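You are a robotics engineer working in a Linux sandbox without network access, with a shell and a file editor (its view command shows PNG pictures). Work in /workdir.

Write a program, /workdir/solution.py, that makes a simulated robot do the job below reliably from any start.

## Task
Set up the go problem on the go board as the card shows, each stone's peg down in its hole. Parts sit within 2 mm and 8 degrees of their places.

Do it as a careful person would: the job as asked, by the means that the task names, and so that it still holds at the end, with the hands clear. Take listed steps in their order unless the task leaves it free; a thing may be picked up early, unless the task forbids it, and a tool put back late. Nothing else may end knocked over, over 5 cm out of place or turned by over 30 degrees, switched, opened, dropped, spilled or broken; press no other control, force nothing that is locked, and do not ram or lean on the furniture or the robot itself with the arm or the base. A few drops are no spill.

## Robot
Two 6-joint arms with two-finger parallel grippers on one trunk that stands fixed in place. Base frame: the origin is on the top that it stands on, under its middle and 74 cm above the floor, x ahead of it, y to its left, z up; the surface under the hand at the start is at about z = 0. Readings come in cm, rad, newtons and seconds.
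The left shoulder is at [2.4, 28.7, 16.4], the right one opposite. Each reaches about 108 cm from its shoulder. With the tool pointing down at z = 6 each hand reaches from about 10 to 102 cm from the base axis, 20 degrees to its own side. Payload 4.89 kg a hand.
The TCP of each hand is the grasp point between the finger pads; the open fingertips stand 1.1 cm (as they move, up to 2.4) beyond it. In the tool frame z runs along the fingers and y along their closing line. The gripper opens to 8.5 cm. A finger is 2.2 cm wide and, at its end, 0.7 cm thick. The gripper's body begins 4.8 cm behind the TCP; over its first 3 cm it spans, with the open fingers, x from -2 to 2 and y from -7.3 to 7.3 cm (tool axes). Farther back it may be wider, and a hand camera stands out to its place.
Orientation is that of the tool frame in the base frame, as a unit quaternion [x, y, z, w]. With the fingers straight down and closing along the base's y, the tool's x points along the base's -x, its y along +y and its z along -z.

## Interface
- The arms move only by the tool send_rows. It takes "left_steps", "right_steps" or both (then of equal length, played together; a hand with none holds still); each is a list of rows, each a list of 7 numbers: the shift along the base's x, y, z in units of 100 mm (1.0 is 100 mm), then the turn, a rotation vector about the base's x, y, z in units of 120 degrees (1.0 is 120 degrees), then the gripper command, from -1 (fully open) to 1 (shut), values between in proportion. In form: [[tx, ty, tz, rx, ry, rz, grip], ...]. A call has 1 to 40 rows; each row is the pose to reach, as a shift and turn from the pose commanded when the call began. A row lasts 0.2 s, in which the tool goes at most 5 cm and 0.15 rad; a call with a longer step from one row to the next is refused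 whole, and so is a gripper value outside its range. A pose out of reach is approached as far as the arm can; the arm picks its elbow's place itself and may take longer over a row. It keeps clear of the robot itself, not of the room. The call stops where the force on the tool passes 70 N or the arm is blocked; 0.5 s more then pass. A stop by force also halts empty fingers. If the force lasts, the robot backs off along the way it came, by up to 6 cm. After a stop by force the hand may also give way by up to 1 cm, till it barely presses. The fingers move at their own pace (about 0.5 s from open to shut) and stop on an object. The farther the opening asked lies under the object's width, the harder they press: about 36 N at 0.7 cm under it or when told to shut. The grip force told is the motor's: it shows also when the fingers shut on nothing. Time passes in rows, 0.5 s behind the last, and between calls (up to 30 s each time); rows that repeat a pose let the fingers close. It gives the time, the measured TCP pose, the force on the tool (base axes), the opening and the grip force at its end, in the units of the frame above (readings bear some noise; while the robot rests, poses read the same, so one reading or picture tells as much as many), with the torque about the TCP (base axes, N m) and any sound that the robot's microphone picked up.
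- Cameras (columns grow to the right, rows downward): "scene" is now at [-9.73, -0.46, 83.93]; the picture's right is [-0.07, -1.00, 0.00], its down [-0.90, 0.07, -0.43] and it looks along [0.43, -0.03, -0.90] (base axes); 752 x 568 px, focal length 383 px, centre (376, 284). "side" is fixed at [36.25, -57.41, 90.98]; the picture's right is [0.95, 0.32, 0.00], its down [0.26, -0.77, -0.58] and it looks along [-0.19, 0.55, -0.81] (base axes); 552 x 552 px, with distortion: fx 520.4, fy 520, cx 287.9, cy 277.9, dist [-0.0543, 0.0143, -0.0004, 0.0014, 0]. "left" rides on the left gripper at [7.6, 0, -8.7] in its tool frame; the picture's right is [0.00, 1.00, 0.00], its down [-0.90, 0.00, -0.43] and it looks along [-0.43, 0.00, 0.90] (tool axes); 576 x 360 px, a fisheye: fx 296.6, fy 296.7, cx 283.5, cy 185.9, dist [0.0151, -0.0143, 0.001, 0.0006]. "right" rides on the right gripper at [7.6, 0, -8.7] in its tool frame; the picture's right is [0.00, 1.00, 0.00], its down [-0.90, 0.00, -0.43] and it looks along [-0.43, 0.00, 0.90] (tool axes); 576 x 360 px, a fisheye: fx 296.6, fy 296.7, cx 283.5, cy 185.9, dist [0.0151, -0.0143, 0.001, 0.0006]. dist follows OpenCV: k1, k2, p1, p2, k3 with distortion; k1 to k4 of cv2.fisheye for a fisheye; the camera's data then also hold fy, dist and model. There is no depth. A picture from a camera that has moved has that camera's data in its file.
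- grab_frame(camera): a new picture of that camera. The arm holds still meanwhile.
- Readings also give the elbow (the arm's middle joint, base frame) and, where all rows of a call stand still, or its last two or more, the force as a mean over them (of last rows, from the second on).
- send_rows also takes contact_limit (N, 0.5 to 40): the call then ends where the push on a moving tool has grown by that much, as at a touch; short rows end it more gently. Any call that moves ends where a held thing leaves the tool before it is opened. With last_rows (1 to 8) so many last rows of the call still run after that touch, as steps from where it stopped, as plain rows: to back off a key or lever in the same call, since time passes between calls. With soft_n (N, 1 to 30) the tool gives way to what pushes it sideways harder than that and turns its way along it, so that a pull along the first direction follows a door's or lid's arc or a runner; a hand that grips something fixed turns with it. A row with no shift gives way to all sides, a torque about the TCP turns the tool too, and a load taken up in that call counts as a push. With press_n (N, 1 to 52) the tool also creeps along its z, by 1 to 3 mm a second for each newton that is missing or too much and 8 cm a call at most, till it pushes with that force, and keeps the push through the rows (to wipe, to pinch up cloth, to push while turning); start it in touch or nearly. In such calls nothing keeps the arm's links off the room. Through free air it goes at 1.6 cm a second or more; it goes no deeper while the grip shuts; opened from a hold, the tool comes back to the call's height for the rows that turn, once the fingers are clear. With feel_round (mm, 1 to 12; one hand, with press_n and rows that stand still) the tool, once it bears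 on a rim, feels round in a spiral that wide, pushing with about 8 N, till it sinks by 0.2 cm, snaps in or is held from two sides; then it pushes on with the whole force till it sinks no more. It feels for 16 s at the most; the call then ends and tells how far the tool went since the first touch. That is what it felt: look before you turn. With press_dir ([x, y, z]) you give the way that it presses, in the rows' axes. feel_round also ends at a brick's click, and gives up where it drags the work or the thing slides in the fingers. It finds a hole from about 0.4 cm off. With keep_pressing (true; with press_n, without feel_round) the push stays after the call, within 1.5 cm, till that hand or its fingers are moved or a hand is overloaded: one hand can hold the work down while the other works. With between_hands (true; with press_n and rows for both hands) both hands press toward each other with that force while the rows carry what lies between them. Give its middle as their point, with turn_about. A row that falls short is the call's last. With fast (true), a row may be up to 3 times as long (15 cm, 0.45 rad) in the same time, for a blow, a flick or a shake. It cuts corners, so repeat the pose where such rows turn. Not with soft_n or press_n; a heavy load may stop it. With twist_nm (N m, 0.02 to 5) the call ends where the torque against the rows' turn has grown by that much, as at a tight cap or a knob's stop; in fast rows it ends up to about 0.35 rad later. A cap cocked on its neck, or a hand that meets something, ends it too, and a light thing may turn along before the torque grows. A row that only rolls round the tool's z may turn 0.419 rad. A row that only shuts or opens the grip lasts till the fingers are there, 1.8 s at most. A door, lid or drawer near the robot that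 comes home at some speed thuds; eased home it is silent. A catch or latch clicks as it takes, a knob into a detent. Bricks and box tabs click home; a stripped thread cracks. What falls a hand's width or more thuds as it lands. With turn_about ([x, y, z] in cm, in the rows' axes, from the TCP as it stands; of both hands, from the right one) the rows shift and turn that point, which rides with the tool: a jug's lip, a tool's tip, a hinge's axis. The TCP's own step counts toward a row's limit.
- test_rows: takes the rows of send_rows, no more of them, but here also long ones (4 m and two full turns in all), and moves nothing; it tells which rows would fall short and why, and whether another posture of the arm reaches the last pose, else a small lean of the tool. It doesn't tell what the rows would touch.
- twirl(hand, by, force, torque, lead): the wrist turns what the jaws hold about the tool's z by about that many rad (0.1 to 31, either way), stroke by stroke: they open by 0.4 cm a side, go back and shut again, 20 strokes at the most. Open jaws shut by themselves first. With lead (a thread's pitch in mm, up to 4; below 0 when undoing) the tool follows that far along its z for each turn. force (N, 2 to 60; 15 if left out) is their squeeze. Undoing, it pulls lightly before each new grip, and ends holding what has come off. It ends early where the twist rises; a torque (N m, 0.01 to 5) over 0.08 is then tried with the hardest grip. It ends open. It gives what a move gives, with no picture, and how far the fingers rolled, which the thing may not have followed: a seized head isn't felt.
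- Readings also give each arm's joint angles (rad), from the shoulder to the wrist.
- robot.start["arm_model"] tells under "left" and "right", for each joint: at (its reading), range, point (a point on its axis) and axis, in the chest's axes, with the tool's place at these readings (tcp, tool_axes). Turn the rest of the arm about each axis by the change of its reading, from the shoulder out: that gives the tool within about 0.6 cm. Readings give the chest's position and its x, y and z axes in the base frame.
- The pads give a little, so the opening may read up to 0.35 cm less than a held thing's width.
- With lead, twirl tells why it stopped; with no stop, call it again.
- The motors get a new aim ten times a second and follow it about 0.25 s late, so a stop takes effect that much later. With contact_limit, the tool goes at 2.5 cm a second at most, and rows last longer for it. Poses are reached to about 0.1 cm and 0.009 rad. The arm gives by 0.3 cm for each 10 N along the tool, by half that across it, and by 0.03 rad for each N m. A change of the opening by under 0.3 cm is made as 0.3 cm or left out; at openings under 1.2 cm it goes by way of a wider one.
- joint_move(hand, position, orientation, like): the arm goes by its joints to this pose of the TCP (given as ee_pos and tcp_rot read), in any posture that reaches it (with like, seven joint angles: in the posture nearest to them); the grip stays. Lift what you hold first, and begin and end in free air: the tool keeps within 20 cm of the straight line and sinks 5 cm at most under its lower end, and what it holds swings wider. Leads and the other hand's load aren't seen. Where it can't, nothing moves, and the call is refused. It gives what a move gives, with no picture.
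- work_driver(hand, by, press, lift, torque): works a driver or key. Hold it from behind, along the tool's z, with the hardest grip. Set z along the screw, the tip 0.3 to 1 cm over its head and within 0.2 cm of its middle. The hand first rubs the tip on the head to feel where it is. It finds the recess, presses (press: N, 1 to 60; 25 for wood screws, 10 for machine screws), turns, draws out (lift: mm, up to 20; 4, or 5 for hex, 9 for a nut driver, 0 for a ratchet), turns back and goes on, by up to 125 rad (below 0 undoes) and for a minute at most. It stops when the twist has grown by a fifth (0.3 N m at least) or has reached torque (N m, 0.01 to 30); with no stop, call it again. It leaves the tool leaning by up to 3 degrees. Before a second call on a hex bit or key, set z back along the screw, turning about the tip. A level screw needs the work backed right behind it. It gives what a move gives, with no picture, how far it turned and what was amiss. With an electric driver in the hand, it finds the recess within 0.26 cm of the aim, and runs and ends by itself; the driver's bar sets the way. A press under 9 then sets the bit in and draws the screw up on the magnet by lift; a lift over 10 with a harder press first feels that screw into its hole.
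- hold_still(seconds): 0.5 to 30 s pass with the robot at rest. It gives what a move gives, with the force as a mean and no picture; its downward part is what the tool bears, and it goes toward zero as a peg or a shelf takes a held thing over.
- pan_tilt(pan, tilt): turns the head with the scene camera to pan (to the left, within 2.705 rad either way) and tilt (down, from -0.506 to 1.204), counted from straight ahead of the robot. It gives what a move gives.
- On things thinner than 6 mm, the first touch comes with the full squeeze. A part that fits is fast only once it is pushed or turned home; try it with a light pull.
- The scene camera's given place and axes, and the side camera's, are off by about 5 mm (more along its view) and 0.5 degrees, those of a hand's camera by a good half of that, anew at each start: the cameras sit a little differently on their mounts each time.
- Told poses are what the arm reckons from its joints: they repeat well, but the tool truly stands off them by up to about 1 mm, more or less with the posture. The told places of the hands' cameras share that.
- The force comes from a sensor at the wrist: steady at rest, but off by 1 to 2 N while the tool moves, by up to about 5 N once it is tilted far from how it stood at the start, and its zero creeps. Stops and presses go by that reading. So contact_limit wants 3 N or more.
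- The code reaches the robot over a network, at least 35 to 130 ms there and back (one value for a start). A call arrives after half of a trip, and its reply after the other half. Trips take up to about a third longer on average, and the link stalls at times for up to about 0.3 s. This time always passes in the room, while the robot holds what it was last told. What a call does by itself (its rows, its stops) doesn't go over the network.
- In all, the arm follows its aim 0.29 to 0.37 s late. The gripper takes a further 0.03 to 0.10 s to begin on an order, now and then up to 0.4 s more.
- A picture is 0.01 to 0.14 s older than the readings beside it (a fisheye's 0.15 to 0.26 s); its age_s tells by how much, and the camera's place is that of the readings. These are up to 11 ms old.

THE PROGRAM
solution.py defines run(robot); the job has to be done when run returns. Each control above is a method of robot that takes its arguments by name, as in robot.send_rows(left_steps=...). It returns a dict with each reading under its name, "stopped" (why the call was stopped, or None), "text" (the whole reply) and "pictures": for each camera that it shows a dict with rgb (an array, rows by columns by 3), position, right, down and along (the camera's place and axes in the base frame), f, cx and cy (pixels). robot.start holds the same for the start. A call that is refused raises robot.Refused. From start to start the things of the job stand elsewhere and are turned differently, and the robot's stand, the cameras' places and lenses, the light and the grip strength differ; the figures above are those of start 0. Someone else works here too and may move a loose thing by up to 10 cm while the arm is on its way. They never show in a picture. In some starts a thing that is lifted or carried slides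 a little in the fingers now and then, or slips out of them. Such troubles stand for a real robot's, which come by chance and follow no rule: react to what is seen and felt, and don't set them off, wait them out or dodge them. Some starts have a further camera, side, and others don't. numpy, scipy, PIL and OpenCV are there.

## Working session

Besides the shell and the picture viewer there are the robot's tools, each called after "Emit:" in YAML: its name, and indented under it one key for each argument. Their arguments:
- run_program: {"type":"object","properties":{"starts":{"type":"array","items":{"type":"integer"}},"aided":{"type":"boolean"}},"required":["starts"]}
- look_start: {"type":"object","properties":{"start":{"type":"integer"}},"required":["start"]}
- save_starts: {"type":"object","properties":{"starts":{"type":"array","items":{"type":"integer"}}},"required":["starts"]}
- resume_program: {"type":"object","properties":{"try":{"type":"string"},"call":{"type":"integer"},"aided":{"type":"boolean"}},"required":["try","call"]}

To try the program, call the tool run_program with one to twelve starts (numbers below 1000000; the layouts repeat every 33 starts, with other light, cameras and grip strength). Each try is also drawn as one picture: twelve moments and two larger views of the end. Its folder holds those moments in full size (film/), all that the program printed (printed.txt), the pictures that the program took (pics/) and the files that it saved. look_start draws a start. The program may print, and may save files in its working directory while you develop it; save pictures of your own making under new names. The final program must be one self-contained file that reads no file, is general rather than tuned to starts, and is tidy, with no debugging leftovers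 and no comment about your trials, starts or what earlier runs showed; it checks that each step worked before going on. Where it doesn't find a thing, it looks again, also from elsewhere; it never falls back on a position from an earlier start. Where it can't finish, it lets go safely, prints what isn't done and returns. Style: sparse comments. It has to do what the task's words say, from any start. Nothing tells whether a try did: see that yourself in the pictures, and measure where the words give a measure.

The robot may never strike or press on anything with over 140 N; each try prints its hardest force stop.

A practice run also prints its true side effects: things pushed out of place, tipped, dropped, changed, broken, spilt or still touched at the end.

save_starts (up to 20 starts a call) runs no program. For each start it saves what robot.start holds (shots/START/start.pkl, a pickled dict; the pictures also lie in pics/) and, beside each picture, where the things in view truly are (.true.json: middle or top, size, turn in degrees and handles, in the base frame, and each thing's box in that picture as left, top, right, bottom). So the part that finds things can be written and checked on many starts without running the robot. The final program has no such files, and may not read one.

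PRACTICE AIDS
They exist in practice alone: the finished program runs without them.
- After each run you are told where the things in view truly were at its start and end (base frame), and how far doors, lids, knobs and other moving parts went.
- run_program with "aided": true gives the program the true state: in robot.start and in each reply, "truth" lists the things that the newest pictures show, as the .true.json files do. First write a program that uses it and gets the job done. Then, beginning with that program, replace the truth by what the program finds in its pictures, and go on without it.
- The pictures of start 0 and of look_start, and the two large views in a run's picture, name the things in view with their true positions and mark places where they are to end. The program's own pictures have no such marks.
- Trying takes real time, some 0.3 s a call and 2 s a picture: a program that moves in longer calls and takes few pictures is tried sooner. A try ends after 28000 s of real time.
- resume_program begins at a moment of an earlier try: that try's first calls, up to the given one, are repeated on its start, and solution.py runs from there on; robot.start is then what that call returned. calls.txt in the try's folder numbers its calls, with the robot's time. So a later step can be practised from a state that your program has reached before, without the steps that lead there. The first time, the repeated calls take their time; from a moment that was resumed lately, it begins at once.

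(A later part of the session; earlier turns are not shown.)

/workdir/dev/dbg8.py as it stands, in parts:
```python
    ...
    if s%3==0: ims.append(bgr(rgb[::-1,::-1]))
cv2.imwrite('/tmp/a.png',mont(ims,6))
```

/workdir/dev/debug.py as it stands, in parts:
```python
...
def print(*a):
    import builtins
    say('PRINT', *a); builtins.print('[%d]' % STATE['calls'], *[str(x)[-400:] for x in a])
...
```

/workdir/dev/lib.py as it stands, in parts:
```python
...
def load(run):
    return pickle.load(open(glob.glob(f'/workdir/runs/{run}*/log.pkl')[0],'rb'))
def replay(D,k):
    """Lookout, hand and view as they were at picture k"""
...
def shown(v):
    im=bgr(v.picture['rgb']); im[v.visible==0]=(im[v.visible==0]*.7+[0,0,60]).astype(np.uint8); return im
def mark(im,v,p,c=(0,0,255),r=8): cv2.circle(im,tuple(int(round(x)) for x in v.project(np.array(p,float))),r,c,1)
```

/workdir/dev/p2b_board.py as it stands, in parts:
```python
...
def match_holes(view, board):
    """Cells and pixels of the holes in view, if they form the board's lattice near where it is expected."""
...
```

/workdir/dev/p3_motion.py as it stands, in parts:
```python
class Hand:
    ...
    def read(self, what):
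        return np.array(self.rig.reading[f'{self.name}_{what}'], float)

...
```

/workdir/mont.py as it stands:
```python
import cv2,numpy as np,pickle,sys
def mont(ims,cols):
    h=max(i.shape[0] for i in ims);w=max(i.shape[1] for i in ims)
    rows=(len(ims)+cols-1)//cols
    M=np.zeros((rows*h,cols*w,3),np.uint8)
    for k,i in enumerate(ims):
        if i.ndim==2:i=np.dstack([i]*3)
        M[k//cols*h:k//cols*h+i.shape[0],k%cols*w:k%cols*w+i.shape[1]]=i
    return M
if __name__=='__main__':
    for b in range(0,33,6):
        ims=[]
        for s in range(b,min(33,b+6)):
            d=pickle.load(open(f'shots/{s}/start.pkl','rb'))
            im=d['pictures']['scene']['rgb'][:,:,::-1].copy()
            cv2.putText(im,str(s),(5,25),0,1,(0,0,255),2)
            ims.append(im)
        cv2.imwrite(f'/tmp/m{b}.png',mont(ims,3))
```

```bash
cd /workdir; cat dev/p3_motion.py dev/p4_plan.py
```

```text
class Hand:
    """One arm: where it is, and straight moves."""

    def __init__(self, rig, name):
        self.rig, self.name = rig, name
        self.model = ArmModel(rig.reading['arm_model'][name], np.array(rig.reading['chest position']))
        self.mount = np.zeros(6)
        self.calibrated = False
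        self.aim = self.frame
        self.asked_opening = self.opening
        self.grip = None

    def read(self, what):
        return np.array(self.rig.reading[f'{self.name}_{what}'], float)

    @property
    def opening(self):
        return float(self.read('opening'))

    @property
    def frame(self):
        return self.read('ee_pos'), Rotation.from_quat(self.read('tcp_rot'))

    @property
    def pose(self):
        at, rotation = self.frame
        axes = rotation.as_matrix()
        yaw = np.arctan2(-axes[0, 1], axes[1, 1])
        return Pose(at, yaw, np.arctan2(-axes[:, 2] @ heading(yaw), -axes[2, 2]))

    @property
    def other(self):
        return next(hand for hand in self.rig.hands if hand is not self)

    def spheres(self, pose=None):
        return self.model.posture((pose or self.pose).as_row()[None], self.opening).spheres[0]

    def steps(self, rows):
        at, rotation = self.aim
        turns = (Rotation.from_matrix(tool_axes(rows[:, 3], rows[:, 4])) * rotation.inv()).as_rotvec()
        for k in range(1, len(turns)):
            if np.linalg.norm(turns[k] - turns[k - 1]) > np.pi:
                turns[k] -= 2 * np.pi * unit(turns[k])
        grip = np.full((len(rows), 1), np.clip(1 - self.asked_opening / 4.25, -1, 1))
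        return {f'{self.name}_steps': np.hstack([(rows[:, :3] - at) / 10, turns / (120 * DEG), grip]).tolist()}

    def follow(self, rows, settle=1, **options):
        """Plays the poses; tells why the arm stopped early, if it did."""
        rows = np.vstack([rows] + [rows[-1:]] * settle)
        while len(rows):
            turned = (Rotation.from_matrix(tool_axes(rows[:, 3], rows[:, 4])) * self.aim[1].inv()).magnitude()
            count = min([40, len(rows), *np.flatnonzero(turned > 2.9)[:1]])
            part, rows = rows[:count], rows[count:]
            self.rig.reading = self.rig.robot.send_rows(**self.steps(part), **options)
            self.aim = part[-1, :3], Rotation.from_matrix(tool_axes(*part[-1, 3:]))
            at, rotation = self.frame
            stopped = self.rig.reading['stopped']
            if np.linalg.norm(at - self.aim[0]) > 0.6 or (rotation * self.aim[1].inv()).magnitude() > 0.04:
                stopped = stopped or 'the arm fell short'
            if stopped:
                self.aim = at, rotation
                return stopped
        if settle:
            self.aim = self.frame  # counting from where the tool rests cancels the arm's steady error
        return None

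    def line(self, goal, step=ROW_STEP, **options):
        start = self.pose
        goal = goal._replace(yaw=start.yaw + wrap(goal.yaw - start.yaw))
        return self.follow(sample_path([start, goal], step), **options)

    def lower(self, goal, limit):
        """Comes straight down on the goal; tells whether something was touched before it."""
        stopped = self.line(goal, step=0.5, settle=0, contact_limit=limit)
        if stopped:
            self.aim = np.array([*goal.at[:2], self.pose.at[2]]), Rotation.from_matrix(goal.axes)
        return bool(stopped)

    def rise(self, height, settle=0):
        self.line(self.pose.shifted(height * UP), step=1.5, settle=settle)

    def set_opening(self, opening):
        if opening != self.asked_opening:
            self.asked_opening = opening
            self.rig.reading = self.rig.robot.send_rows(**{f'{self.name}_steps': [[0, 0, 0, 0, 0, 0, 1 - opening / 4.25]]})

    @property
    def holds_stone(self):
        return abs(self.opening - WIDTH) < 0.35


def sample_path(poses, step=ROW_STEP, turn_step=ROW_TURN):
    """Rows along straight lines through the poses, the first left out."""
    rows = []
    for a, b in zip(poses, poses[1:]):
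        count = max(1, np.linalg.norm(b.at - a.at) / step, np.hypot(b.yaw - a.yaw, b.pitch - a.pitch) / turn_step)
        rows.extend(np.linspace(a.as_row(), b.as_row(), int(np.ceil(count)) + 1)[1:])
    return np.array(rows)


class Rig:
    """Both arms, moved clear of each other and of what is on the table."""

    def __init__(self, robot, table):
        self.robot, self.table, self.reading = robot, table, robot.start
        self.hands = [Hand(self, name) for name in ('left', 'right')]

    def body_gap(self, hand, rows, opening, idle=None):
        """Room left round the arm and the hand's body at each pose; negative where it cannot go."""
        posture = hand.model.posture(rows, opening)
        moving = np.concatenate([posture.limb, posture.hand], axis=1)
        centres, radii = moving[..., :3], moving[..., 3]
        gaps = [(np.minimum(self.table.distance(centres), centres[..., 2]) - radii).min(axis=1) - 0.3,
                sphere_gap(posture.hand, posture.root) - 2.6, sphere_gap(moving, MAST) - 0.3,
                (self.table.wall - centres[..., 0] - radii).min(axis=1),
                sphere_gap(posture.spheres, hand.other.spheres(idle)) - 3.3]
        if self.table.card:
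            gaps.append((self.table.card.distance(centres) - radii).min(axis=1) - 2.0)
        return np.where(posture.reachable, np.min(gaps, axis=0), -1.0)

    def finger_gap(self, rows, opening):
        points = in_world(rows, finger_points(opening))
        return np.minimum(self.table.distance(points), points[..., 2]).min(axis=1)

    def room_beside(self, rows, opening, stone):
        """How far the fingers stay from other things when they come down on a stone's place, and close or open."""
        points = in_world(rows, np.vstack([finger_points(opening), finger_points(WIDTH)]))
        ignored = (stone, self.table.block_at(stone.at) if stone.floor else None)
        return self.table.distance(np.hstack([points, points + 0.7 * UP, points + 1.5 * UP]), ignored, 1.5).min(axis=1)

    def routes(self, hand, start, goal):
        """Ways from one pose to another, the plainest first."""
        base = hand.model.base

        def eased(pose, lift):
            out = (pose.at - base) * [1, 1, 0]
            radius = np.linalg.norm(out)
            at = pose.at + out * (np.clip(radius, 32, 62) / radius - 1)
            return pose._replace(at=at + lift * UP)

        here, there = hand.model.posture(np.array([start.as_row(), goal.as_row()]), hand.opening).wrist_turn
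        expected = start.yaw + there - here
        goal = goal._replace(yaw=expected + wrap(goal.yaw - expected))
        level = max(start.at[2], goal.at[2])
        over_start, over_goal = (pose.shifted((level - pose.at[2]) * UP) for pose in (start, goal))
        hub = Pose(np.array([32.0, 0.3 * base[1], max(level, 22.0)]), (start.yaw + goal.yaw) / 2)
        yield [start, goal]
        yield [start, over_start, over_goal, goal]
        for lift in (0, 6, 15, 28):
            up, down = over_start.shifted(lift * UP), over_goal.shifted(lift * UP)
            out, back = eased(over_start, lift), eased(over_goal, lift)
            for via in ([up, down], [back], [out], [out, back], [up, back, down], [up, out, back, down],
                        [out, out._replace(pitch=0.0), back._replace(pitch=0.0), back],
                        [up, hub, down], [out, hub, back], [up, out, hub, back, down]):
                yield [start, *via, goal]

    def route(self, hand, goal, hang=0.0):
        """Rows that lead to the goal with the fingers, and what hangs from them, well clear."""
        start = hand.pose
        ends = np.array([start.as_row(), goal.as_row()])
        body_room = min(0.0, self.body_gap(hand, ends[:1], hand.opening)[0] - 0.05)
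        finger_room = min(1.0 + hang, self.finger_gap(ends, hand.opening).min() - 0.05)
        asked = 0
        for poses in self.routes(hand, start, goal):
            poses = [a for a, b in zip(poses, poses[1:]) if np.abs(a.as_row() - b.as_row()).max() > 0.02] + poses[-1:]
            poses = poses if len(poses) > 1 else [start, poses[0]]
            rows = sample_path(poses, 1.5, 0.1)
            wrist = hand.model.posture(rows, hand.opening).wrist_turn
            if (np.abs(np.diff(wrist)).max(initial=0) < 1 and self.body_gap(hand, rows, hand.opening).min() >= body_room
                    and self.finger_gap(rows, hand.opening).min() >= finger_room):
                if self.in_reach(hand, sample_path(poses, 12.0, 0.6)):
                    return sample_path(poses)
                asked += 1
                if asked == 5:
                    break
        return None

    def in_reach(self, hand, rows):
        try:
            return 'short' not in self.robot.test_rows(**hand.steps(rows))['text']
        except self.robot.Refused:
            return False

    def try_move(self, hand, goal, hang=0.0):
        """Moves the hand there if there is a way."""
        rows = self.route(hand, goal, hang)
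        stopped = rows is not None and hand.follow(rows)
        if stopped:
            raise Failure(stopped)
        return rows is not None

    def move(self, hand, goal, hang=0.0):
        if not self.try_move(hand, goal, hang):
            raise Failure(f'there is no way for the {hand.name} hand')

    @staticmethod
    def parking(hand, swing=SWINGS[0]):
        """A high, folded pose with the arm swung outward by so much."""
        model = hand.model
        yaw = model.side * swing
        at = model.base + 36 * heading(yaw) + model.offset * heading(yaw - model.side * np.pi / 2)
        return Pose(np.array([at[0], at[1], 44.0]), yaw)

    def park(self, hand, goal=None):
        goal = goal or self.parking(hand)
        if np.linalg.norm(hand.pose.at - goal.at) > 1 and not self.try_move(hand, goal):
            self.move(hand.other, self.parking(hand.other))
            self.move(hand, goal)

class Grip(NamedTuple):
    """Where a held stone is in the tool frame, and how far it leans beyond the hand's pitch."""
    offset: np.ndarray
    lean: float

    @property
    def hold(self):
        """The share of the head's rim that lies between the pads."""
        rim = self.offset - np.linspace(-0.32, 0.32, 9)[:, None] * [np.sin(self.lean), 0, np.cos(self.lean)]
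        return np.mean((np.abs(rim[:, 0]) < FINGER_HALF_WIDTH - 0.12) & (rim[:, 2] < fingertip(WIDTH) - 0.04))

    def short(self, pitch, height):
        """How far above its resting height the stone is when the fingertips near the ground."""
        droop = -((finger_points(WIDTH) - self.offset) @ tool_axes(0.0, pitch)[2]).min()
        return max(0.0, droop + 0.1 - height)

    def pose(self, at, yaw, pitch):
        return Pose(at - tool_axes(yaw, pitch) @ self.offset, yaw, pitch)

    def rows(self, at, yaws, pitch):
        pitches = np.full_like(yaws, pitch)
        return np.column_stack([at - tool_axes(yaws, pitches) @ self.offset, yaws, pitches])


class Contact(NamedTuple):
    """A way to take or to leave a stone; on leaving it, the hand stops by short before the stone rests."""
    cost: float
    stone: Stone
    yaw: float
    pitch: float
    opening: float
    short: float = 0.0


class Plan(NamedTuple):
    cost: float
    hand: Hand
    idle: Pose
    grip: Grip
    take: Contact
    leave: Contact


def cornered(cell, taken):
    """Whether stones stand next to the cell both in its row and in its column."""
    return all(any((cell[0] + k * dx, cell[1] + k * dy) in taken for k in (-1, 1)) for dx, dy in ((1, 0), (0, 1)))


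def best_cells(open_cells, taken):
    """The cells to fill next so that the fewest are cornered when their turn comes."""
    def stuck(first):
        rest = set(open_cells) - {first}
        while free := {cell for cell in rest if not cornered(cell, rest | taken | {first})}:
            rest -= free
        return len(rest) + cornered(first, taken)

    counts = {cell: stuck(cell) for cell in open_cells}
    return [cell for cell, count in counts.items() if count == min(counts.values())]


class Planner:
    """Chooses the grip and the poses for one hand to move a stone into a hole, or a step nearer to standing upright."""
    YAWS = np.arange(0, 360, 7.5) * DEG
    PITCH_RANGE = (-46 * DEG, 63 * DEG)

    def __init__(self, rig, hand, idle):
        self.rig, self.table, self.hand, self.idle = rig, rig.table, hand, idle
        self.wrist_turn = hand.model.posture(hand.pose.as_row()[None], WIDTH).wrist_turn[0]
        self.known = {}

    def arm_room(self, rows):
        hovering = rows + [0, 0, HOVER, 0, 0]
        return self.rig.body_gap(self.hand, np.vstack([rows, hovering]), WIDTH + 1, self.idle).reshape(2, -1).min(axis=0)

    def arm_costs(self, at, yaws, pitch):
        """How awkward each yaw is for the arm; infinite where it cannot go."""
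        key = (at.tobytes(), yaws.tobytes(), round(pitch, 3))
            rows = Grip(np.array([0, 0, fingertip(WIDTH)]), 0.0).rows(at, yaws, pitch)
            room, turned = self.arm_room(rows), self.hand.model.posture(rows, WIDTH).wrist_turn - self.wrist_turn
            self.known[key] = np.where(room > 0, 0.06 * np.abs(turned) + 0.4 * np.maximum(1.5 - room, 0), np.inf)

    def contact(self, grip, stone, yaws, pitch, costs, limit, short=0.0):
        """The best of the yaws for coming straight down on the stone's place, if it costs less than the limit."""
        costs = costs + self.arm_costs(stone.at, yaws, pitch)
        if costs.min() >= limit:
            return None
        rows, costs = grip.rows(stone.at + short * UP, yaws[costs < limit], pitch), costs[costs < limit]
        best = None
        for opening, penalty in ((WIDTH + 1.1, 0.0), (WIDTH + 0.6, 0.5)):
            room = self.rig.room_beside(rows, opening, stone)
            total = np.where(room > 0.12, costs + penalty + 4 * np.maximum(0.6 - room, 0) + 0.2 * (1.5 - room), np.inf)
            k = total.argmin()
            if total[k] < limit and self.arm_room(rows[k:k + 1])[0] > 0:
                limit, best = total[k], Contact(total[k], stone, rows[k, 3], pitch, opening, short)
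            if limit < costs.min() + 0.5:
                break
        return best

    def into_hole(self, grip, stone, cost, limit, cell):
        pitch = -grip.lean
        short = grip.short(pitch, -HEAD_BOTTOM)
        seated = Stone(stone.colour, self.table.seat(cell), floor=self.table.board.top, measured=True, cell=cell)
        if short > MOST_SHORT or not self.table.is_free(seated.at, seated.floor, stone):
            return None
        yaws = self.YAWS + self.table.board.yaw
        return self.contact(grip, seated, yaws, pitch, cost + 0.6 * abs(pitch) + 2 * short, limit, short)

    def onto_mat(self, grip, stone, cost, limit, spot, lean):
        pitch, tilt = wrap(lean - grip.lean), abs(lean)
        short = grip.short(pitch, rest_height(tilt))
        if short > MOST_SHORT or not self.PITCH_RANGE[0] < pitch < self.PITCH_RANGE[1]:
            return None
        left = Stone(stone.colour, spot + rest_height(tilt) * UP, tilt)
        regrasp = np.minimum(self.arm_costs(left.at, self.YAWS + np.pi * (lean < 0), 42 * DEG), 2.0)
        return self.contact(grip, left, self.YAWS, pitch, cost + regrasp + 0.6 * abs(pitch) + 2 * short, limit, short)

    def free_spots(self, stone):
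        """Two open places on the mat, within easy reach."""
        grid = level_grid(np.array([32, 28 * self.hand.model.side, 0]), 24, 2).reshape(-1, 3)
        grid = grid[(grid[:, 0] > 15) & (grid[:, 0] < 49) & (np.abs(grid[:, 1]) < 45)]
        reach = np.linalg.norm((grid - self.hand.model.base)[:, :2], axis=1)
        score = (self.table.distance(grid, (stone,), 9) + 0.3 * np.minimum(self.table.card.distance(grid), 22)
                 - 0.6 * np.maximum(36 - reach, 0) - 0.04 * np.linalg.norm(grid - stone.at, axis=1))
        first = grid[score.argmax()]
        return [first, grid[np.where(np.linalg.norm(grid - first, axis=1) > 10, score, -np.inf).argmax()]]

    def destinations(self, stone, cells, spares):
        """(cost, planning method, its arguments) for each place to leave the stone, the most useful first."""
        if not stone.measured:
            return [(0.0, self.onto_mat, (spot, stone.tilt)) for spot in self.free_spots(stone)]
        found = [(0.0, self.into_hole, (cell,)) for cell in cells] + [(1.6, self.into_hole, (cell,)) for cell in spares]
        for spot in self.free_spots(stone):
            for cost, tilt in ((3.0, LEANING), (4.5, LYING), (6.0, INVERTED)):
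                no_gain = tilt >= stone.tilt
                if not no_gain or np.linalg.norm(spot - stone.at) > 5:
                    found += [(cost + 2.5 * no_gain, self.onto_mat, (spot, sign * tilt)) for sign in (1, -1)]
        return sorted(found, key=lambda destination: destination[0])

    @staticmethod
    def leave(grip, stone, destinations, limit=np.inf):
        best = None
        for cost, method, arguments in destinations:
            contact = cost < limit and method(grip, stone, cost, limit, *arguments)
            if contact:
                limit, best = contact.cost, contact
        return best

    def grips(self, stone):
        """(cost, grip, pitch, yaws, the yaws' own costs) for each way to close on the stone's rim."""
        if stone.rolls:
            slants = np.array([0, -10, 10, -20, 20, -32, 32]) * DEG
            sides = [(sign * stone.tilt, stone.yaw + flip + slants, 6 * slants ** 2) for sign, flip in ((1, 0), (-1, np.pi))]
        else:
            sides = [(stone.tilt, self.YAWS + self.table.board.yaw, 0.0)]
        for (lean, yaws, penalties), pitch, x, depth in itertools.product(
                sides, np.arange(-42, 57, 7) * DEG, (0, -0.3, 0.3, -0.55, 0.55, -0.75, 0.75), (0.25, 0.08, 0.45)):
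            grip = Grip(np.array([x, 0, fingertip(WIDTH) - depth]), wrap(lean - pitch))
            if grip.hold > 0.5 and not grip.short(pitch, stone.at[2] - stone.floor):
                yield 0.6 * abs(pitch) + 0.9 * abs(x) + 2 * (1 - grip.hold), grip, pitch, yaws, penalties

    def plan(self, stone, cells, spares, extra, limit):
        destinations = self.destinations(stone, cells, spares)
        least = 0.2 + stone.measured * {UPRIGHT: 0.0, LEANING: 0.0, LYING: 3.0, INVERTED: 4.5}[stone.tilt]
        best = None
        for cost, grip, pitch, yaws, penalties in sorted(self.grips(stone), key=lambda option: option[0]):
            if extra + cost + least >= limit:
                break
            repeats = sum(np.abs(wrap(yaws - yaw)) < 25 * DEG for name, yaw in stone.tried if name == self.hand.name)
            take = self.contact(grip, stone, yaws, pitch, extra + cost + penalties + repeats, limit - least)
            leave = take and self.leave(grip, stone, destinations, limit - take.cost - 0.1)
            if leave:
                limit = take.cost + leave.cost
                best = Plan(limit, self.hand, self.idle, grip, take, leave)
        return best


def plan_move(rig, stone, cells, spares, hands):
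    """The best plan with either hand, the other arm swung out of the way as needed."""
    best = None
    for (rank, hand), swing in itertools.product(enumerate(hands), SWINGS):
        extra = 0.9 * rank + 0.4 * (swing != SWINGS[0])
        planner = Planner(rig, hand, rig.parking(hand.other, swing))
        best = planner.plan(stone, cells, spares, extra, best.cost if best else 30.0) or best
    return best


def spare_cells(table, stone, problem):
    """Holes with room all round, those between the arms first."""
    cells = [cell for cell in itertools.product(range(LINES), repeat=2) if cell != stone.cell
             and all(np.abs(np.subtract(cell, other)).max() > 1 for other in problem)
             and table.distance(table.seat(cell), (stone, table.board)) > 4]
    return sorted(cells, key=lambda cell: np.linalg.norm(table.seat(cell)[:2] - (32, 0)))[:2]
```

```bash
cd /workdir; cat dev/debug.py dev/lib.py dev/ev.sh dev/chk.py dev/edit.py; nproc; free -g
```

```text
import pickle, time, traceback
np.set_printoptions(precision=2, suppress=True, linewidth=200)
TIMES = {}; LOG = []; EVENTS = []; STATE = dict(truth=[], calls=0)
def say(*a):
    EVENTS.append('[%d/%d] ' % (STATE['calls'], len(LOG)) + ' '.join(str(x) for x in a))
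def print(*a):
    import builtins
    say('PRINT', *a); builtins.print('[%d]' % STATE['calls'], *[str(x)[-400:] for x in a])
class Spy:
    def __init__(self, robot): self._r = robot
    def __getattr__(self, k):
        v = getattr(self._r, k)
        if k in ('start', 'Refused'): return v
        def f(**kw):
            STATE['calls'] += 1
            t0 = time.time(); r = v(**kw)
            key = k + ('/limit' if 'contact_limit' in kw else '/press' if 'press_n' in kw else '')
            e = TIMES.setdefault(key, [0, 0, 0]); e[0] += 1; e[1] += time.time() - t0
            if 't' in r: e[2] += r['t'] - STATE.get('t', 0); STATE['t'] = r['t']
            if k == 'test_rows' and 'short' in r['text']: say('  refused', r['text'][:150])
            if k == 'grab_frame': STATE['truth'] = r.get('truth') or []
            sounds = {a: b for a, b in r.items() if 'sound' in a or 'heard' in a}
            if sounds or r.get('stopped') and 'as much as was asked' not in r['stopped']:
                say('  STOP', (r.get('stopped') or '')[:200], sounds)
            return r
        return f
def tr_near(at):
    c = [t for t in STATE['truth'] if 'stone' in t['name']]
    if not c: return ''
    t = min(c, key=lambda t: np.linalg.norm(np.array(t['centre']) - at))
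    return 'truth %s %s t%s' % (t['name'][:5], t['centre'], t['tilt'])
def desc(s): return '%s %s t%d y%d cell%s' % (s.colour, s.at, round(s.tilt / DEG), s.yaw / DEG, s.cell)
def wrapm(cls, name, before=None, after=None):
    old = getattr(cls, name)
    def new(self, *a, **k):
        if before: before(self, *a, **k)
        r = old(self, *a, **k)
        if after: after(self, r, *a, **k)
        return r
    setattr(cls, name, new)
def _view(self, v, hand=None):
    LOG.append(dict(tag=STATE.get('tag'), cam=hand.name if hand else 'scene', pic=v.picture, mount=hand.mount if hand else np.zeros(6), truth=STATE['truth'],
                    read={k: x for k, x in self.rig.reading.items() if k not in ('pictures', 'truth', 'arm_model')}, target=STATE.get('target'),
                    grip=hand and hand.grip and tuple(hand.grip), table=dict(blocks=[(b.at, b.yaw, b.size) for b in self.table.blocks], card=self.table.card and (self.table.card.at, self.table.card.yaw), stones=[dict(s.__dict__) for s in self.table.stones])))
wrapm(Lookout, 'view', after=_view)
def tag(t): return lambda *a, **k: STATE.update(tag=t)
for c, n in ((Lookout, 'overview'), (Lookout, 'calibrate'), (Lookout, 'read_card'), (Job, 'sweep'), (Job, 'look_over_board'), (Job, 'put'), (Job, 'insert'), (Job, 'inspect'), (Job, 'recover'), (Job, 'search')):
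    wrapm(c, n, before=tag(n))
wrapm(Lookout, 'measure', before=lambda s, h, st: (STATE.update(tag='measure', target=st.at.copy()), say('measure', h.name, desc(st))), after=lambda s, r, h, st: say('  is', desc(st), len(r or ()), tr_near(st.at)))
_fs = fit_stone
def fit_stone(p, s):
    r = _fs(p, s); say('  fits', ' '.join('%d:%.2f' % (round(f.tilt / DEG), c) for c, f in r)); return r
def _pick(self, p, *a):
    STATE.update(tag='pick')
    say('  plan c%.1f %s idle%d y%d p%d off%s h%.1f o%.1f -> %s y%d p%d o%.1f s%.2f' % (p.cost, p.hand.name, abs(p.idle.yaw / DEG), p.take.yaw / DEG, round(p.take.pitch / DEG), p.grip.offset, p.grip.hold, p.take.opening, p.leave.stone.cell or round(p.leave.stone.tilt / DEG), p.leave.yaw / DEG, round(p.leave.pitch / DEG), p.leave.opening, p.leave.short))
wrapm(Job, 'pick', before=_pick, after=lambda s, r, p, *a: say('  picked at', p.take.stone.at, 'op %.2f' % p.hand.opening))
def _ins(self, h, seated, short):
    STATE['seated'] = seated; at = h.pose.at + h.pose.axes @ h.grip.offset
    say('  held', at, tr_near(at), 'op %.2f' % h.opening)
_insert = Job.insert
def insert(self, *a):
    _ins(self, *a)
    try: _insert(self, *a)
    finally: STATE.pop('seated')
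Job.insert = insert
wrapm(Job, 'check_hold', before=lambda s, h: 'seated' in STATE and say('  peck', (h.pose.at - STATE['seated'].at) @ turn(STATE['seated'].yaw), 'F', h.read('contact_force') @ turn(STATE['seated'].yaw)))
def _seated(self, r, st, view):
    if STATE['tag'] == 'insert' or not st.cell: say('  left', desc(st), tr_near(st.at))
wrapm(Job, 'check_seated', after=_seated)
wrapm(Hand, 'follow', after=lambda h, r, rows, *a, **k: r and 'as much as was asked' not in r and say('  FOLLOW', r[:60], h.name, h.pose.as_row(), rows[-1]))
wrapm(Hand, 'lower', after=lambda h, r, g, lim: r and 'seated' not in STATE and say('  touched', h.pose.at - g.at, h.read('contact_force')))
wrapm(Job, 'other_place', after=lambda s, r, p, holes: say('  other place', holes, desc(r.stone)))
wrapm(Job, 'prepare', after=lambda s, r: say('prepared', len(s.problem), len(s.table.racks), '\n     '.join(desc(t) + ' n%d' % t.sightings for t in s.table.stones)))
_run = run
def run(robot):
    t0 = time.time()
    try: _run(Spy(robot))
    except Exception:
        print(traceback.format_exc())
    finally:
        print('calls', STATE['calls'], 'pics', len(LOG), 'real %.0f' % (time.time() - t0), 'cpu %.0f' % time.process_time())
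        say({k: np.round(v).astype(int).tolist() for k, v in TIMES.items()})
        open('events.txt', 'w').write('\n'.join(EVENTS) + '\n')
        pickle.dump(dict(log=LOG, start={k: v for k, v in robot.start.items() if k != 'pictures'}), open('log.pkl', 'wb'))
import sys,pickle,glob,time,json,os
sys.path.insert(0,'/workdir')
for f in sorted(glob.glob('/workdir/dev/p[1-5]*.py')): exec(compile(open(f).read(),f,'exec'))
from mont import mont
np.set_printoptions(precision=2,suppress=True,linewidth=170)
def mkview(l,D,mount=np.zeros(6)):
    v=View(l['pic'],mount)
    class R: start={**D['start'],**l['read']}
    rig=Rig(R,Table())
    for h in rig.hands:
        f=in_world(h.pose.as_row()[None],finger_points(h.opening))[0]
        for part in np.split(f,2): v.hide_hull(part)
        v.hide(h.model.posture(h.pose.as_row()[None],h.opening).hand[0])
    v.clear_of_hand=v.visible.copy()
    for h in rig.hands: v.hide(h.spheres())
    v.hide(MAST[:12])
    return v
def logs():
    for f in sorted(glob.glob('/workdir/runs/009_*/log.pkl')):
        yield f.split('start')[1].split('/')[0],pickle.load(open(f,'rb'))
def truth_table(truth):
    table=Table()
    for t in truth:
        at=np.array([*t['centre'][:2],0.]); yaw=t['yaw']*DEG
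        if t['name']=='go board': table.board=Board(at,yaw,BOARD_SIZE)
        if 'card' in t['name']: table.card=Card(at,yaw+np.pi/2,CARD_SIZE)
        if 'rack' in t['name']: table.racks.append(Block(at,yaw,RACK_SIZE))
        if 'go stone' in t['name']: table.stones.append(Stone(t['name'][:5],np.array(t['centre']),t['tilt']*DEG))
    return table
def bgr(x): return np.clip(x,0,255).astype(np.uint8)[:,:,::-1].copy()
CAL=pickle.load(open('/workdir/dev/cal.pkl','rb'))

def start_table(s):
    d=pickle.load(open(f'/workdir/shots/{s}/start.pkl','rb')); tr={}
    for f in glob.glob(f'/workdir/shots/{s}/pics/*.true.json'):
        j=json.load(open(f)); j=j if isinstance(j,list) else j['things']
        for t in j: tr[t['name'],tuple(t['centre'])]=t
    return d,truth_table(tr.values())
PROBLEM={**dict.fromkeys([(1,5),(2,3),(3,3),(4,2),(6,1)],'white'),**dict.fromkeys([(1,1),(2,1),(4,1),(3,2),(1,3)],'black')}
def load(run):
    return pickle.load(open(glob.glob(f'/workdir/runs/{run}*/log.pkl')[0],'rb'))
def replay(D,k):
    """Lookout, hand and view as they were at picture k"""
    l=D['log'][k]; T=Table()
    bl=l['table']['blocks']
    if bl: T.board=Board(*bl[0]); T.racks=[Block(*b) for b in bl[1:]]
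    if l['table']['card']: T.card=Card(*l['table']['card'],CARD_SIZE)
    T.stones=[Stone(**{k:v for k,v in s.items() if k in Stone.__dataclass_fields__}) for s in l['table']['stones']]
    class R:
        start={**D['start'],**l['read']}
        @staticmethod
        def grab_frame(camera): return dict(pictures={camera:l['pic']})
    rig=Rig(R,T); lo=Lookout(rig); h=next((h for h in rig.hands if h.name==l['cam']),None)
    if h: h.mount=l['mount']; h.grip=l['grip'] and Grip(*l['grip'])
    return lo,h,lo.view(h)
def shown(v):
    im=bgr(v.picture['rgb']); im[v.visible==0]=(im[v.visible==0]*.7+[0,0,60]).astype(np.uint8); return im
def mark(im,v,p,c=(0,0,255),r=8): cv2.circle(im,tuple(int(round(x)) for x in v.project(np.array(p,float))),r,c,1)
#!/bin/sh
# compact event listing
sed -e 's/  */ /g' -e 's/\[ /[/g' -e 's/ \]/]/g' -e 's/cellNone//' -e 's/truth /T:/' "$1/events.txt" | grep -v -e '^ *File' -e '^ *[~^]' -e '^ [a-z(].*[=(]' | cut -c1-170
exec(open('/workdir/dev/lib.py').read())
for f in sorted(glob.glob(f'/workdir/runs/{sys.argv[1]}*/log.pkl')):
    D=pickle.load(open(f,'rb')); l=next(l for l in D['log'][::-1] if sum('go stone' in t['name'] for t in l['truth'])>=10 or l is D['log'][-6]); T=truth_table(l['truth'])
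    got={tuple(np.round(T.board.cell_at(s.at)).astype(int).tolist()):s.colour for s in T.stones}
    err=max(np.linalg.norm(s.at-T.board.hole(np.round(T.board.cell_at(s.at)))-.2*UP) for s in T.stones)
    print(f.split('/')[-2],got==PROBLEM,'err %.2f'%err,'tilt',max(round(s.tilt/DEG) for s in T.stones),end=' | ')
def sub(p,a,b):
    p='/workdir/dev/'+p; s=open(p).read(); assert s.count(a)==1,(p,a,s.count(a)); open(p,'w').write(s.replace(a,b))
def between(p,a,z,b):
    p='/workdir/dev/'+p; s=open(p).read(); assert s.count(a)==1,(p,a,s.count(a)); i=s.index(a); j=s.index(z,i) if z else len(s); open(p,'w').write(s[:i]+b+s[j:])
2
               total        used        free      shared  buff/cache   available
Mem:               3           0           2           0           0           3
Swap:              0           0           0
```

```bash
cd /workdir; for d in runs/016_*; do echo "== $d"; cat $d/printed.txt | cut -c1-150; done
```

```text
== runs/016_start15
[160] Trying again: the peg does not find the hole.
[266] Trying again: the stone is no longer there.
[475] All 10 stones are in their holes.
[475] calls 475 pics 101 real 1887 cpu 76
== runs/016_start19
[91] Trying again: the stone is no longer there.
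[144] Trying again: the stone slipped out.
[216] Trying again: there is no way for the left hand.
[242] Trying again: the stone slipped out.
[311] Trying again: the stone slipped out.
[356] Trying again: there is no way for the left hand.
[379] Trying again: there is no way for the left hand.
[456] Trying again: the peg does not find the hole.
[732] Trying again: the peg does not find the hole.
[864] All 10 stones are in their holes.
[864] calls 864 pics 186 real 3843 cpu 141
== runs/016_start22
[158] Trying again: the stone is no longer there.
[194] Trying again: the stone has moved.
[296] Trying again: the stone is no longer there.
[375] Trying again: the stone is no longer there.
[477] All 10 stones are in their holes.
[477] calls 477 pics 123 real 1810 cpu 69
== runs/016_start23
[79] Trying again: there is no way for the right hand.
[345] Trying again: there is no way for the right hand.
[392] All 10 stones are in their holes.
[392] calls 392 pics 94 real 1446 cpu 60
== runs/016_start28
[130] Trying again: the fingers met something.
[150] Trying again: the fingers did not get the stone by its rim.
[301] Trying again: the fingers met something.
[380] Trying again: the fingers met something.
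[402] Trying again: the fingers met something.
[506] Trying again: the peg does not find the hole.
[593] All 10 stones are in their holes.
[593] calls 593 pics 127 real 2467 cpu 105
== runs/016_start29
[160] Trying again: the stone is no longer there.
[325] All 10 stones are in their holes.
[325] calls 325 pics 77 real 1205 cpu 49
== runs/016_start32
[91] Trying again: the stone is no longer there.
[398] All 10 stones are in their holes.
[398] calls 398 pics 94 real 1588 cpu 62
== runs/016_start42
[287] Trying again: there is no way for the right hand.
[305] Trying again: there is no way for the right hand.
[333] Trying again: the fingers met something.
[410] All 10 stones are in their holes.
[410] calls 410 pics 94 real 1622 cpu 62
== runs/016_start49
[115] Trying again: the stone is no longer there.
[226] Trying again: the stone is no longer there.
[355] Trying again: the arm fell short.
[399] All 10 stones are in their holes.
[399] calls 399 pics 95 real 1573 cpu 63
== runs/016_start54
[241] Trying again: the peg does not find the hole.
[470] Trying again: the peg does not find the hole.
[549] All 10 stones are in their holes.
[549] calls 549 pics 110 real 2231 cpu 87
== runs/016_start59
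[358] All 10 stones are in their holes.
[358] calls 358 pics 85 real 1318 cpu 56
== runs/016_start64
[112] Trying again: the stone is no longer there.
[278] Trying again: there is no way for the right hand.
[345] Trying again: there is no way for the right hand.
[391] Trying again: the stone is no longer there.
[408] All 10 stones are in their holes.
[408] calls 408 pics 102 real 1423 cpu 75
```

```bash
cd /workdir; sh dev/ev.sh runs/016_start54 | grep -v peck | head -150
```

```text
[63/19] prepared 10 2 black [14.73 26.18 1.1] t0 y0  n1
 black [15.18 14.78 1.1] t0 y0  n1
 black [36.49 25.63 1.1] t0 y0  n3
 black [29.36 42.64 1.1] t0 y0  n3
 black [34.09 39.13 1.1] t0 y0  n3
 white [14.18 -27.59 1.1] t0 y0  n2
 white [14.47 -3.14 1.1] t0 y0  n2
 white [16.72 -11.39 1.1] t0 y0  n2
 white [18.38 -32.54 1.1] t0 y0  n3
 white [35.65 -30.17 1.1] t0 y0  n2
[64/19] measure right white [14.47 -3.14 1.1] t0 y0 
[70/21] fits 0:0.79 49:0.51 180:0.42 90:0.35
[70/21] is white [14.57 -3.27 1.3] t0 y0  2 T:white [14.5, -3.2, 1.1] t0
[70/21] plan c0.3 right idle25 y-80 p0 off[0. 0. 1.99] h1.0 o3.2 -> (2, 3) y264 p0 o3.2 s0.15
[77/22] picked at [14.57 -3.29 1.3] op 2.03
[80/23] held [31.48 11.28 7.73] T:white [31.5, 11.4, 7.5] t1 op 2.03
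[96/24] left white [31.48 11.23 3.19] t0 y0 cell(2, 3) T:white [31.5, 11.3, 3.0] t0
[99/24] measure left black [29.36 42.64 1.1] t0 y0 
[105/26] fits 0:0.49 49:0.40 180:0.36 90:0.28
[109/27] fits 0:0.49 49:0.35 180:0.29 90:0.25
[109/27] is black [29.42 42.5 1.3] t0 y0  3 T:black [29.4, 42.5, 1.1] t0
[109/27] plan c0.7 left idle25 y137 p-7 off[0. 0. 1.99] h1.0 o3.2 -> (1, 1) y77 p-7 o3.2 s0.28
[116/28] picked at [29.42 42.5 1.3] op 2.09
[119/29] held [25.69 13.75 7.65] T:black [25.7, 13.8, 7.4] t0 op 2.09
[124/30] left black [25.8 13.86 3.19] t0 y0 cell(1, 1) T:black [25.8, 13.9, 3.0] t0
[124/30] measure left black [36.49 25.63 1.1] t0 y0 
[130/32] fits 0:0.36 49:0.29 180:0.24 90:0.21
[133/33] fits 0:0.36 49:0.26 180:0.22 90:0.21
[133/33] is black [36.56 25.79 1.3] t0 y0  3 T:black [36.5, 25.8, 1.1] t0
[133/33] plan c0.5 left idle25 y227 p0 off[0. 0. 1.99] h1.0 o3.2 -> (1, 3) y-87 p0 o3.2 s0.15
[140/34] picked at [36.54 25.79 1.3] op 2.09
[143/35] held [31.4 14.04 7.59] T:black [31.4, 14.0, 7.3] t0 op 2.09
[150/36] left black [31.39 14.06 3.17] t0 y0 cell(1, 3) T:black [31.3, 14.1, 3.0] t0
[150/36] measure left black [15.18 14.78 1.1] t0 y0 
[156/38] fits 0:0.65 49:0.50 180:0.43 90:0.38
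[156/38] is black [15.13 14.68 1.3] t0 y0  2 T:black [15.1, 14.7, 1.1] t0
[156/38] plan c0.5 left idle25 y17 p0 off[0. 0. 1.99] h1.0 o3.2 -> (2, 1) y92 p0 o3.2 s0.15
[163/39] picked at [15.15 14.68 1.3] op 2.09
[166/40] held [26. 11.13 7.67] T:black [26.0, 11.1, 7.5] t0 op 2.09
[171/41] left black [25.9 11.06 3.22] t0 y0 cell(2, 1) T:black [25.8, 11.1, 3.0] t0
[173/41] measure right white [35.65 -30.17 1.1] t0 y0 
[179/43] fits 49:0.65 180:0.41 0:0.41 90:0.38
[183/44] fits 49:0.72 0:0.56 180:0.49 90:0.42
[183/44] is white [35.65 -30.29 1.] t49 y284  3 T:white [35.6, -30.1, 0.8] t49
[183/44] plan c5.2 right idle25 y496 p0 off[-0.75 0. 2.19] h0.9 o3.2 -> (1, 5) y100 p49 o3.2 s0.13
[190/45] picked at [35.63 -30.29 1.] op 2.20
[193/46] held [36.94 14.4 7.74] T:white [37.1, 14.4, 7.5] t23 op 2.20
[241/46] PRINT Trying again: the peg does not find the hole.
[250/49] other place False white [42. -36. 1.] t49 y0 
[257/50] measure right white [17.09 -11.36 1.1] t0 y0 
[263/52] fits 0:0.73 49:0.46 180:0.37 90:0.33
[263/52] is white [16.77 -11.31 1.3] t0 y0  2 T:white [16.7, -11.3, 1.1] t0
[263/52] plan c0.3 right idle25 y17 p0 off[0. 0. 1.99] h1.0 o3.2 -> (1, 5) y17 p0 o3.2 s0.15
[270/53] picked at [16.77 -11.33 1.3] op 2.09
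[273/54] held [36.95 14.34 7.6] T:white [36.9, 14.3, 7.4] t0 op 2.09
[278/55] left white [36.97 14.23 3.19] t0 y0 cell(1, 5) T:white [36.9, 14.3, 3.0] t0
[278/55] measure right white [14.18 -27.59 1.1] t0 y0 
[284/57] fits 0:0.61 49:0.41 180:0.41 90:0.32
[284/57] is white [14.57 -27.67 1.3] t0 y0  2 T:white [14.5, -27.6, 1.1] t0
[284/57] plan c1.5 right idle25 y84 p21 off[0. 0. 2.19] h0.8 o3.2 -> (6, 1) y107 p21 o3.2 s0.33
[291/58] picked at [14.57 -27.63 1.3] op 2.09
[294/59] held [26.32 -0.22 7.67] T:white [26.3, -0.2, 7.5] t0 op 2.09
[299/60] left white [26.29 -0.15 3.19] t0 y0 cell(6, 1) T:white [26.2, -0.1, 3.0] t0
[299/60] measure right white [18.8 -32.54 1.1] t0 y0 
[305/62] fits 0:0.67 49:0.45 180:0.43 90:0.38
[305/62] is white [18.65 -32.56 1.3] t0 y0  2 T:white [18.6, -32.5, 1.1] t0
[305/62] plan c1.9 right idle25 y39 p28 off[-0.75 0. 1.99] h1.0 o3.2 -> (3, 3) y92 p28 o3.2 s0.26
[312/63] picked at [18.65 -32.56 1.3] op 2.09
[315/64] held [31.58 8.42 7.71] T:white [31.6, 8.4, 7.5] t0 op 2.09
[320/65] left white [31.59 8.44 3.21] t0 y0 cell(3, 3) T:white [31.5, 8.5, 3.0] t0
[322/65] measure left black [34.06 39.22 1.1] t0 y0 
[328/67] fits 0:0.53 49:0.40 180:0.37 90:0.27
[328/67] is black [34.22 39.09 1.3] t0 y0  2 T:black [34.2, 39.1, 1.1] t0
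[328/67] plan c0.5 left idle25 y249 p0 off[0. 0. 1.99] h1.0 o3.2 -> (3, 2) y182 p0 o3.2 s0.15
[335/68] picked at [34.22 39.07 1.3] op 2.09
[338/69] held [28.72 8.29 7.73] T:black [28.8, 8.3, 7.5] t0 op 2.09
[345/70] left black [28.82 8.38 3.16] t0 y0 cell(3, 2) T:black [28.8, 8.4, 3.0] t0
[348/70] measure right white [42. -36. 1.] t49 y0 
[354/72] fits 49:0.76 0:0.62 180:0.55 90:0.45
[358/73] fits 49:0.72 0:0.50 180:0.46 90:0.39
[358/73] is white [42.09 -36.03 1.] t49 y208  3 T:white [42.2, -35.9, 0.8] t49
[358/73] plan c1.9 right idle25 y388 p0 off[-0.55 0. 2.19] h1.0 o3.2 -> (4, 2) y250 p49 o3.2 s0.28
[365/74] picked at [42.09 -36.03 1.] op 2.09
[368/75] held [28.87 5.58 7.66] T:white [28.9, 5.5, 7.4] t1 op 2.09
[375/76] left white [28.88 5.52 3.26] t0 y0 cell(4, 2) T:white [28.9, 5.5, 3.0] t0
[377/76] measure left black [14.73 26.18 1.1] t0 y0 
[383/78] fits 180:0.54 49:0.46 0:0.38 90:0.32
[386/79] fits 180:0.56 49:0.47 0:0.38 90:0.29
[386/79] is black [14.83 26.2 0.8] t180 y0  3 T:black [14.8, 26.2, 1.1] t180
[386/79] plan c6.5 left idle25 y219 p56 off[-0.55 0. 2.19] h1.0 o3.2 -> 90 y292 p-34 o3.2 s0.18
[393/80] picked at [14.85 26.2 0.8] op 2.09
[400/81] measure left black [40. 30. 1.05] t90 y0 
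[406/83] fits 90:0.47 49:0.32 0:0.26 180:0.25
[409/84] fits 90:0.47 49:0.32 180:0.25 0:0.23
[409/84] is black [39.57 29.86 1.05] t90 y296  3 T:black [39.4, 30.1, 1.1] t90
[409/84] plan c3.6 left idle25 y476 p-21 off[0. 0. 2.19] h1.0 o3.2 -> 49 y165 p20 o3.2 s0.00
[416/85] picked at [39.57 29.86 1.05] op 2.09
[423/86] measure left black [42. 44. 1.] t49 y0 
[429/88] fits 49:0.61 0:0.47 180:0.45 90:0.37
[432/89] fits 49:0.60 180:0.43 0:0.38 90:0.32
[432/89] is black [42.02 44.06 1.] t49 y344  3 T:black [41.8, 44.1, 0.8] t49
[432/89] plan c1.3 left idle25 y344 p49 off[-0.3 0. 1.99] h1.0 o3.2 -> (1, 1) y-87 p0 o3.2 s0.15
[439/90] picked at [42. 44.06 1.] op 2.03
[442/91] held [25.81 13.76 7.64] T:black [25.8, 13.8, 7.4] t1 op 2.03
[470/91] PRINT Trying again: the peg does not find the hole.
[476/93] other place False black [42. 44. 1.3] t0 y0 
[483/94] measure left black [25.83 13.87 3.9] t0 y0 
[489/96] fits 0:0.74 180:0.51 49:0.50 0:0.37 90:0.33
[489/96] is black [25.79 13.84 3.16] t0 y0  2 T:black [25.8, 13.9, 3.0] t0
[489/96] measure left black [42. 44. 1.3] t0 y0 
[495/98] fits 90:0.54 49:0.44 180:0.32 0:0.32
[499/99] fits 90:0.53 49:0.36 180:0.28 0:0.26
[499/99] is black [42.77 44.44 1.05] t90 y51  3 T:black [42.6, 44.3, 1.0] t90
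[499/99] plan c3.6 left idle25 y51 p0 off[0. 0. 2.19] h1.0 o3.2 -> 49 y292 p-41 o3.2 s0.01
[506/100] picked at [42.77 44.44 1.05] op 2.03
[513/101] measure left black [40. 34. 1.] t49 y0 
[519/103] fits 49:0.43 180:0.30 90:0.23 0:0.22
[522/104] fits 49:0.46 180:0.35 0:0.29 90:0.24
[522/104] is black [40.02 33.97 1.] t49 y292  3 T:black [39.9, 34.2, 0.8] t49
[522/104] plan c1.6 left idle25 y292 p49 off[-0.3 0. 1.99] h1.0 o3.2 -> (4, 1) y10 p0 o3.2 s0.15
[530/105] picked at [40.04 33.97 1.] op 2.03
[533/106] held [26.14 5.46 7.67] T:black [26.1, 5.4, 7.4] t1 op 2.03
[538/107] left black [26.1 5.47 3.17] t0 y0 cell(4, 1) T:black [26.0, 5.5, 3.0] t0
[549/110] PRINT All 10 stones are in their holes.
[549/110] PRINT calls 549 pics 110 real 2231 cpu 87
[549/110] {'send_rows': [282, 1454, 637], 'test_rows': [108, 185, 0], 'grab_frame': [110, 226, 0], 'send_rows/limit': [49, 277, 77]}
```

```bash
cd /workdir; cat > /tmp/a.py <<'E'
exec(open('/workdir/dev/lib.py').read())
import glob
for f in sorted(glob.glob('/workdir/runs/01[36]_*/log.pkl')):
    D=pickle.load(open(f,'rb')); prev=set()
    for k,l in enumerate(D['log']):
        cells={s['cell'] for s in l['table']['stones'] if s['cell']}
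        if prev-cells: print(f.split('/')[-2],k,l['tag'],'lost',prev-cells, 'prev tag',D['log'][k-1]['tag'])
        prev=cells
E
python3 /tmp/a.py
```

```text
013_start0 87 look_over_board lost {(6, 1)} prev tag look_over_board
013_start0 88 measure lost {(4, 2)} prev tag look_over_board
013_start10 95 measure lost {(1, 5)} prev tag look_over_board
013_start6 92 measure lost {(1, 5)} prev tag look_over_board
016_start54 84 pick lost {(1, 1)} prev tag measure
016_start59 74 look_over_board lost {(2, 3), (1, 5)} prev tag look_over_board
```

```bash
cd /workdir; cat > /tmp/a.py <<'E'
exec(open('/workdir/dev/lib.py').read())
ims=[]
for run,k in (('016_start54',83),('016_start59',73)):
    D=load(run); lo,h,v=replay(D,k); im=shown(v)
    m=match_holes(v,lo.table.board)
    print(run,k,len(m[0]))
    for c,p in zip(*m): cv2.circle(im,tuple(np.round(p).astype(int).tolist()),4,(0,255,0),1)
    for s in lo.table.stones:
        if s.cell: mark(im,v,s.at,(0,0,255),9); print(s.cell, s.colour, s.cell in {tuple(c) for c in m[0].astype(int).tolist()})
    ims.append(cv2.resize(im,None,fx=2,fy=2,interpolation=cv2.INTER_CUBIC))
cv2.imwrite('/tmp/a.png',np.vstack(ims))
E
python3 /tmp/a.py; sh dev/ev.sh runs/016_start59 | grep -v peck | tail -32
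```

```text
016_start54 83 15
(2, 3) white False
(1, 1) black True
(1, 3) black False
(2, 1) black False
(1, 5) white False
(6, 1) white False
(3, 3) white False
(3, 2) black False
(4, 2) white False
016_start59 73 40
(2, 3) white False
(1, 5) white False
(6, 1) white False
(1, 1) black False
(2, 1) black False
(1, 3) black False
(3, 3) white False
(3, 2) black False
(4, 2) white False
(4, 1) black False
[249/59] plan c1.3 left idle25 y193 p0 off[-0.55 0. 1.99] h1.0 o3.2 -> (3, 2) y-16 p0 o3.2 s0.15
[256/60] picked at [34.48 30.05 1.3] op 2.09
[259/61] held [29.14 -2.92 7.62] T:black [29.1, -2.9, 7.4] t1 op 2.09
[264/62] left black [29.17 -2.92 3.12] t0 y0 cell(3, 2) T:black [29.2, -2.9, 3.0] t0
[266/62] measure right white [16.78 -23.07 1.1] t0 y0 
[272/64] fits 0:0.74 49:0.45 180:0.37 90:0.36
[272/64] is white [17.07 -23.03 1.3] t0 y0  2 T:white [17.1, -23.0, 1.1] t0
[272/64] plan c1.0 right idle25 y88 p7 off[0. 0. 2.19] h0.8 o3.2 -> (4, 2) y88 p7 o3.2 s0.08
[279/65] picked at [17.07 -23.03 1.3] op 2.09
[282/66] held [29.15 -5.7 7.66] T:white [29.1, -5.7, 7.4] t0 op 2.09
[287/67] left white [29.09 -5.74 3.21] t0 y0 cell(4, 2) T:white [29.1, -5.8, 3.0] t0
[289/67] measure left black [28.36 30.81 1.1] t0 y0 
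[295/69] fits 0:0.54 49:0.41 180:0.34 90:0.32
[295/69] is black [28.28 31.27 1.3] t0 y0  2 T:black [28.3, 31.3, 1.1] t0
[295/69] plan c1.6 left idle25 y96 p-7 off[0.75 0. 1.99] h1.0 o3.2 -> (4, 1) y186 p-7 o3.2 s0.19
[303/70] picked at [28.26 31.27 1.3] op 2.09
[307/71] held [26.26 -5.67 7.79] T:black [26.3, -5.7, 7.2] t0 op 2.04
[312/72] left black [26.29 -5.67 3.1] t0 y0 cell(4, 1) T:black [26.3, -5.7, 3.0] t0
[318/74] left white [32.1 -0.07 3.14] t0 y0  T:white [32.0, -0.1, 3.0] t0
[318/74] left white [37.75 2.63 3.14] t0 y0  T:white [37.6, 2.6, 3.0] t0
[321/75] measure left white [37.25 2.73 3.8] t0 y0 
[327/77] fits 0:0.72 180:0.59 49:0.54 0:0.45 90:0.39
[331/78] fits 0:0.65 180:0.54 49:0.48 0:0.35 90:0.31
[331/78] is white [37.6 2.55 3.1] t0 y0  3 T:white [37.6, 2.6, 3.0] t0
[334/78] measure right white [31.84 -0.1 3.85] t0 y0 
[340/80] fits 0:0.64 180:0.55 49:0.54 0:0.46 90:0.39
[344/81] fits 0:0.63 180:0.55 49:0.49 0:0.38 90:0.31
[347/82] fits 0:0.61 180:0.51 49:0.43 0:0.34 90:0.29
[347/82] is white [31.98 -0.16 3.18] t0 y0  4 T:white [32.0, -0.1, 3.0] t0
[358/85] PRINT All 10 stones are in their holes.
[358/85] PRINT calls 358 pics 85 real 1318 cpu 56
[358/85] {'send_rows': [167, 875, 435], 'test_rows': [86, 119, 0], 'grab_frame': [85, 176, 0], 'send_rows/limit': [20, 92, 34]}
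```

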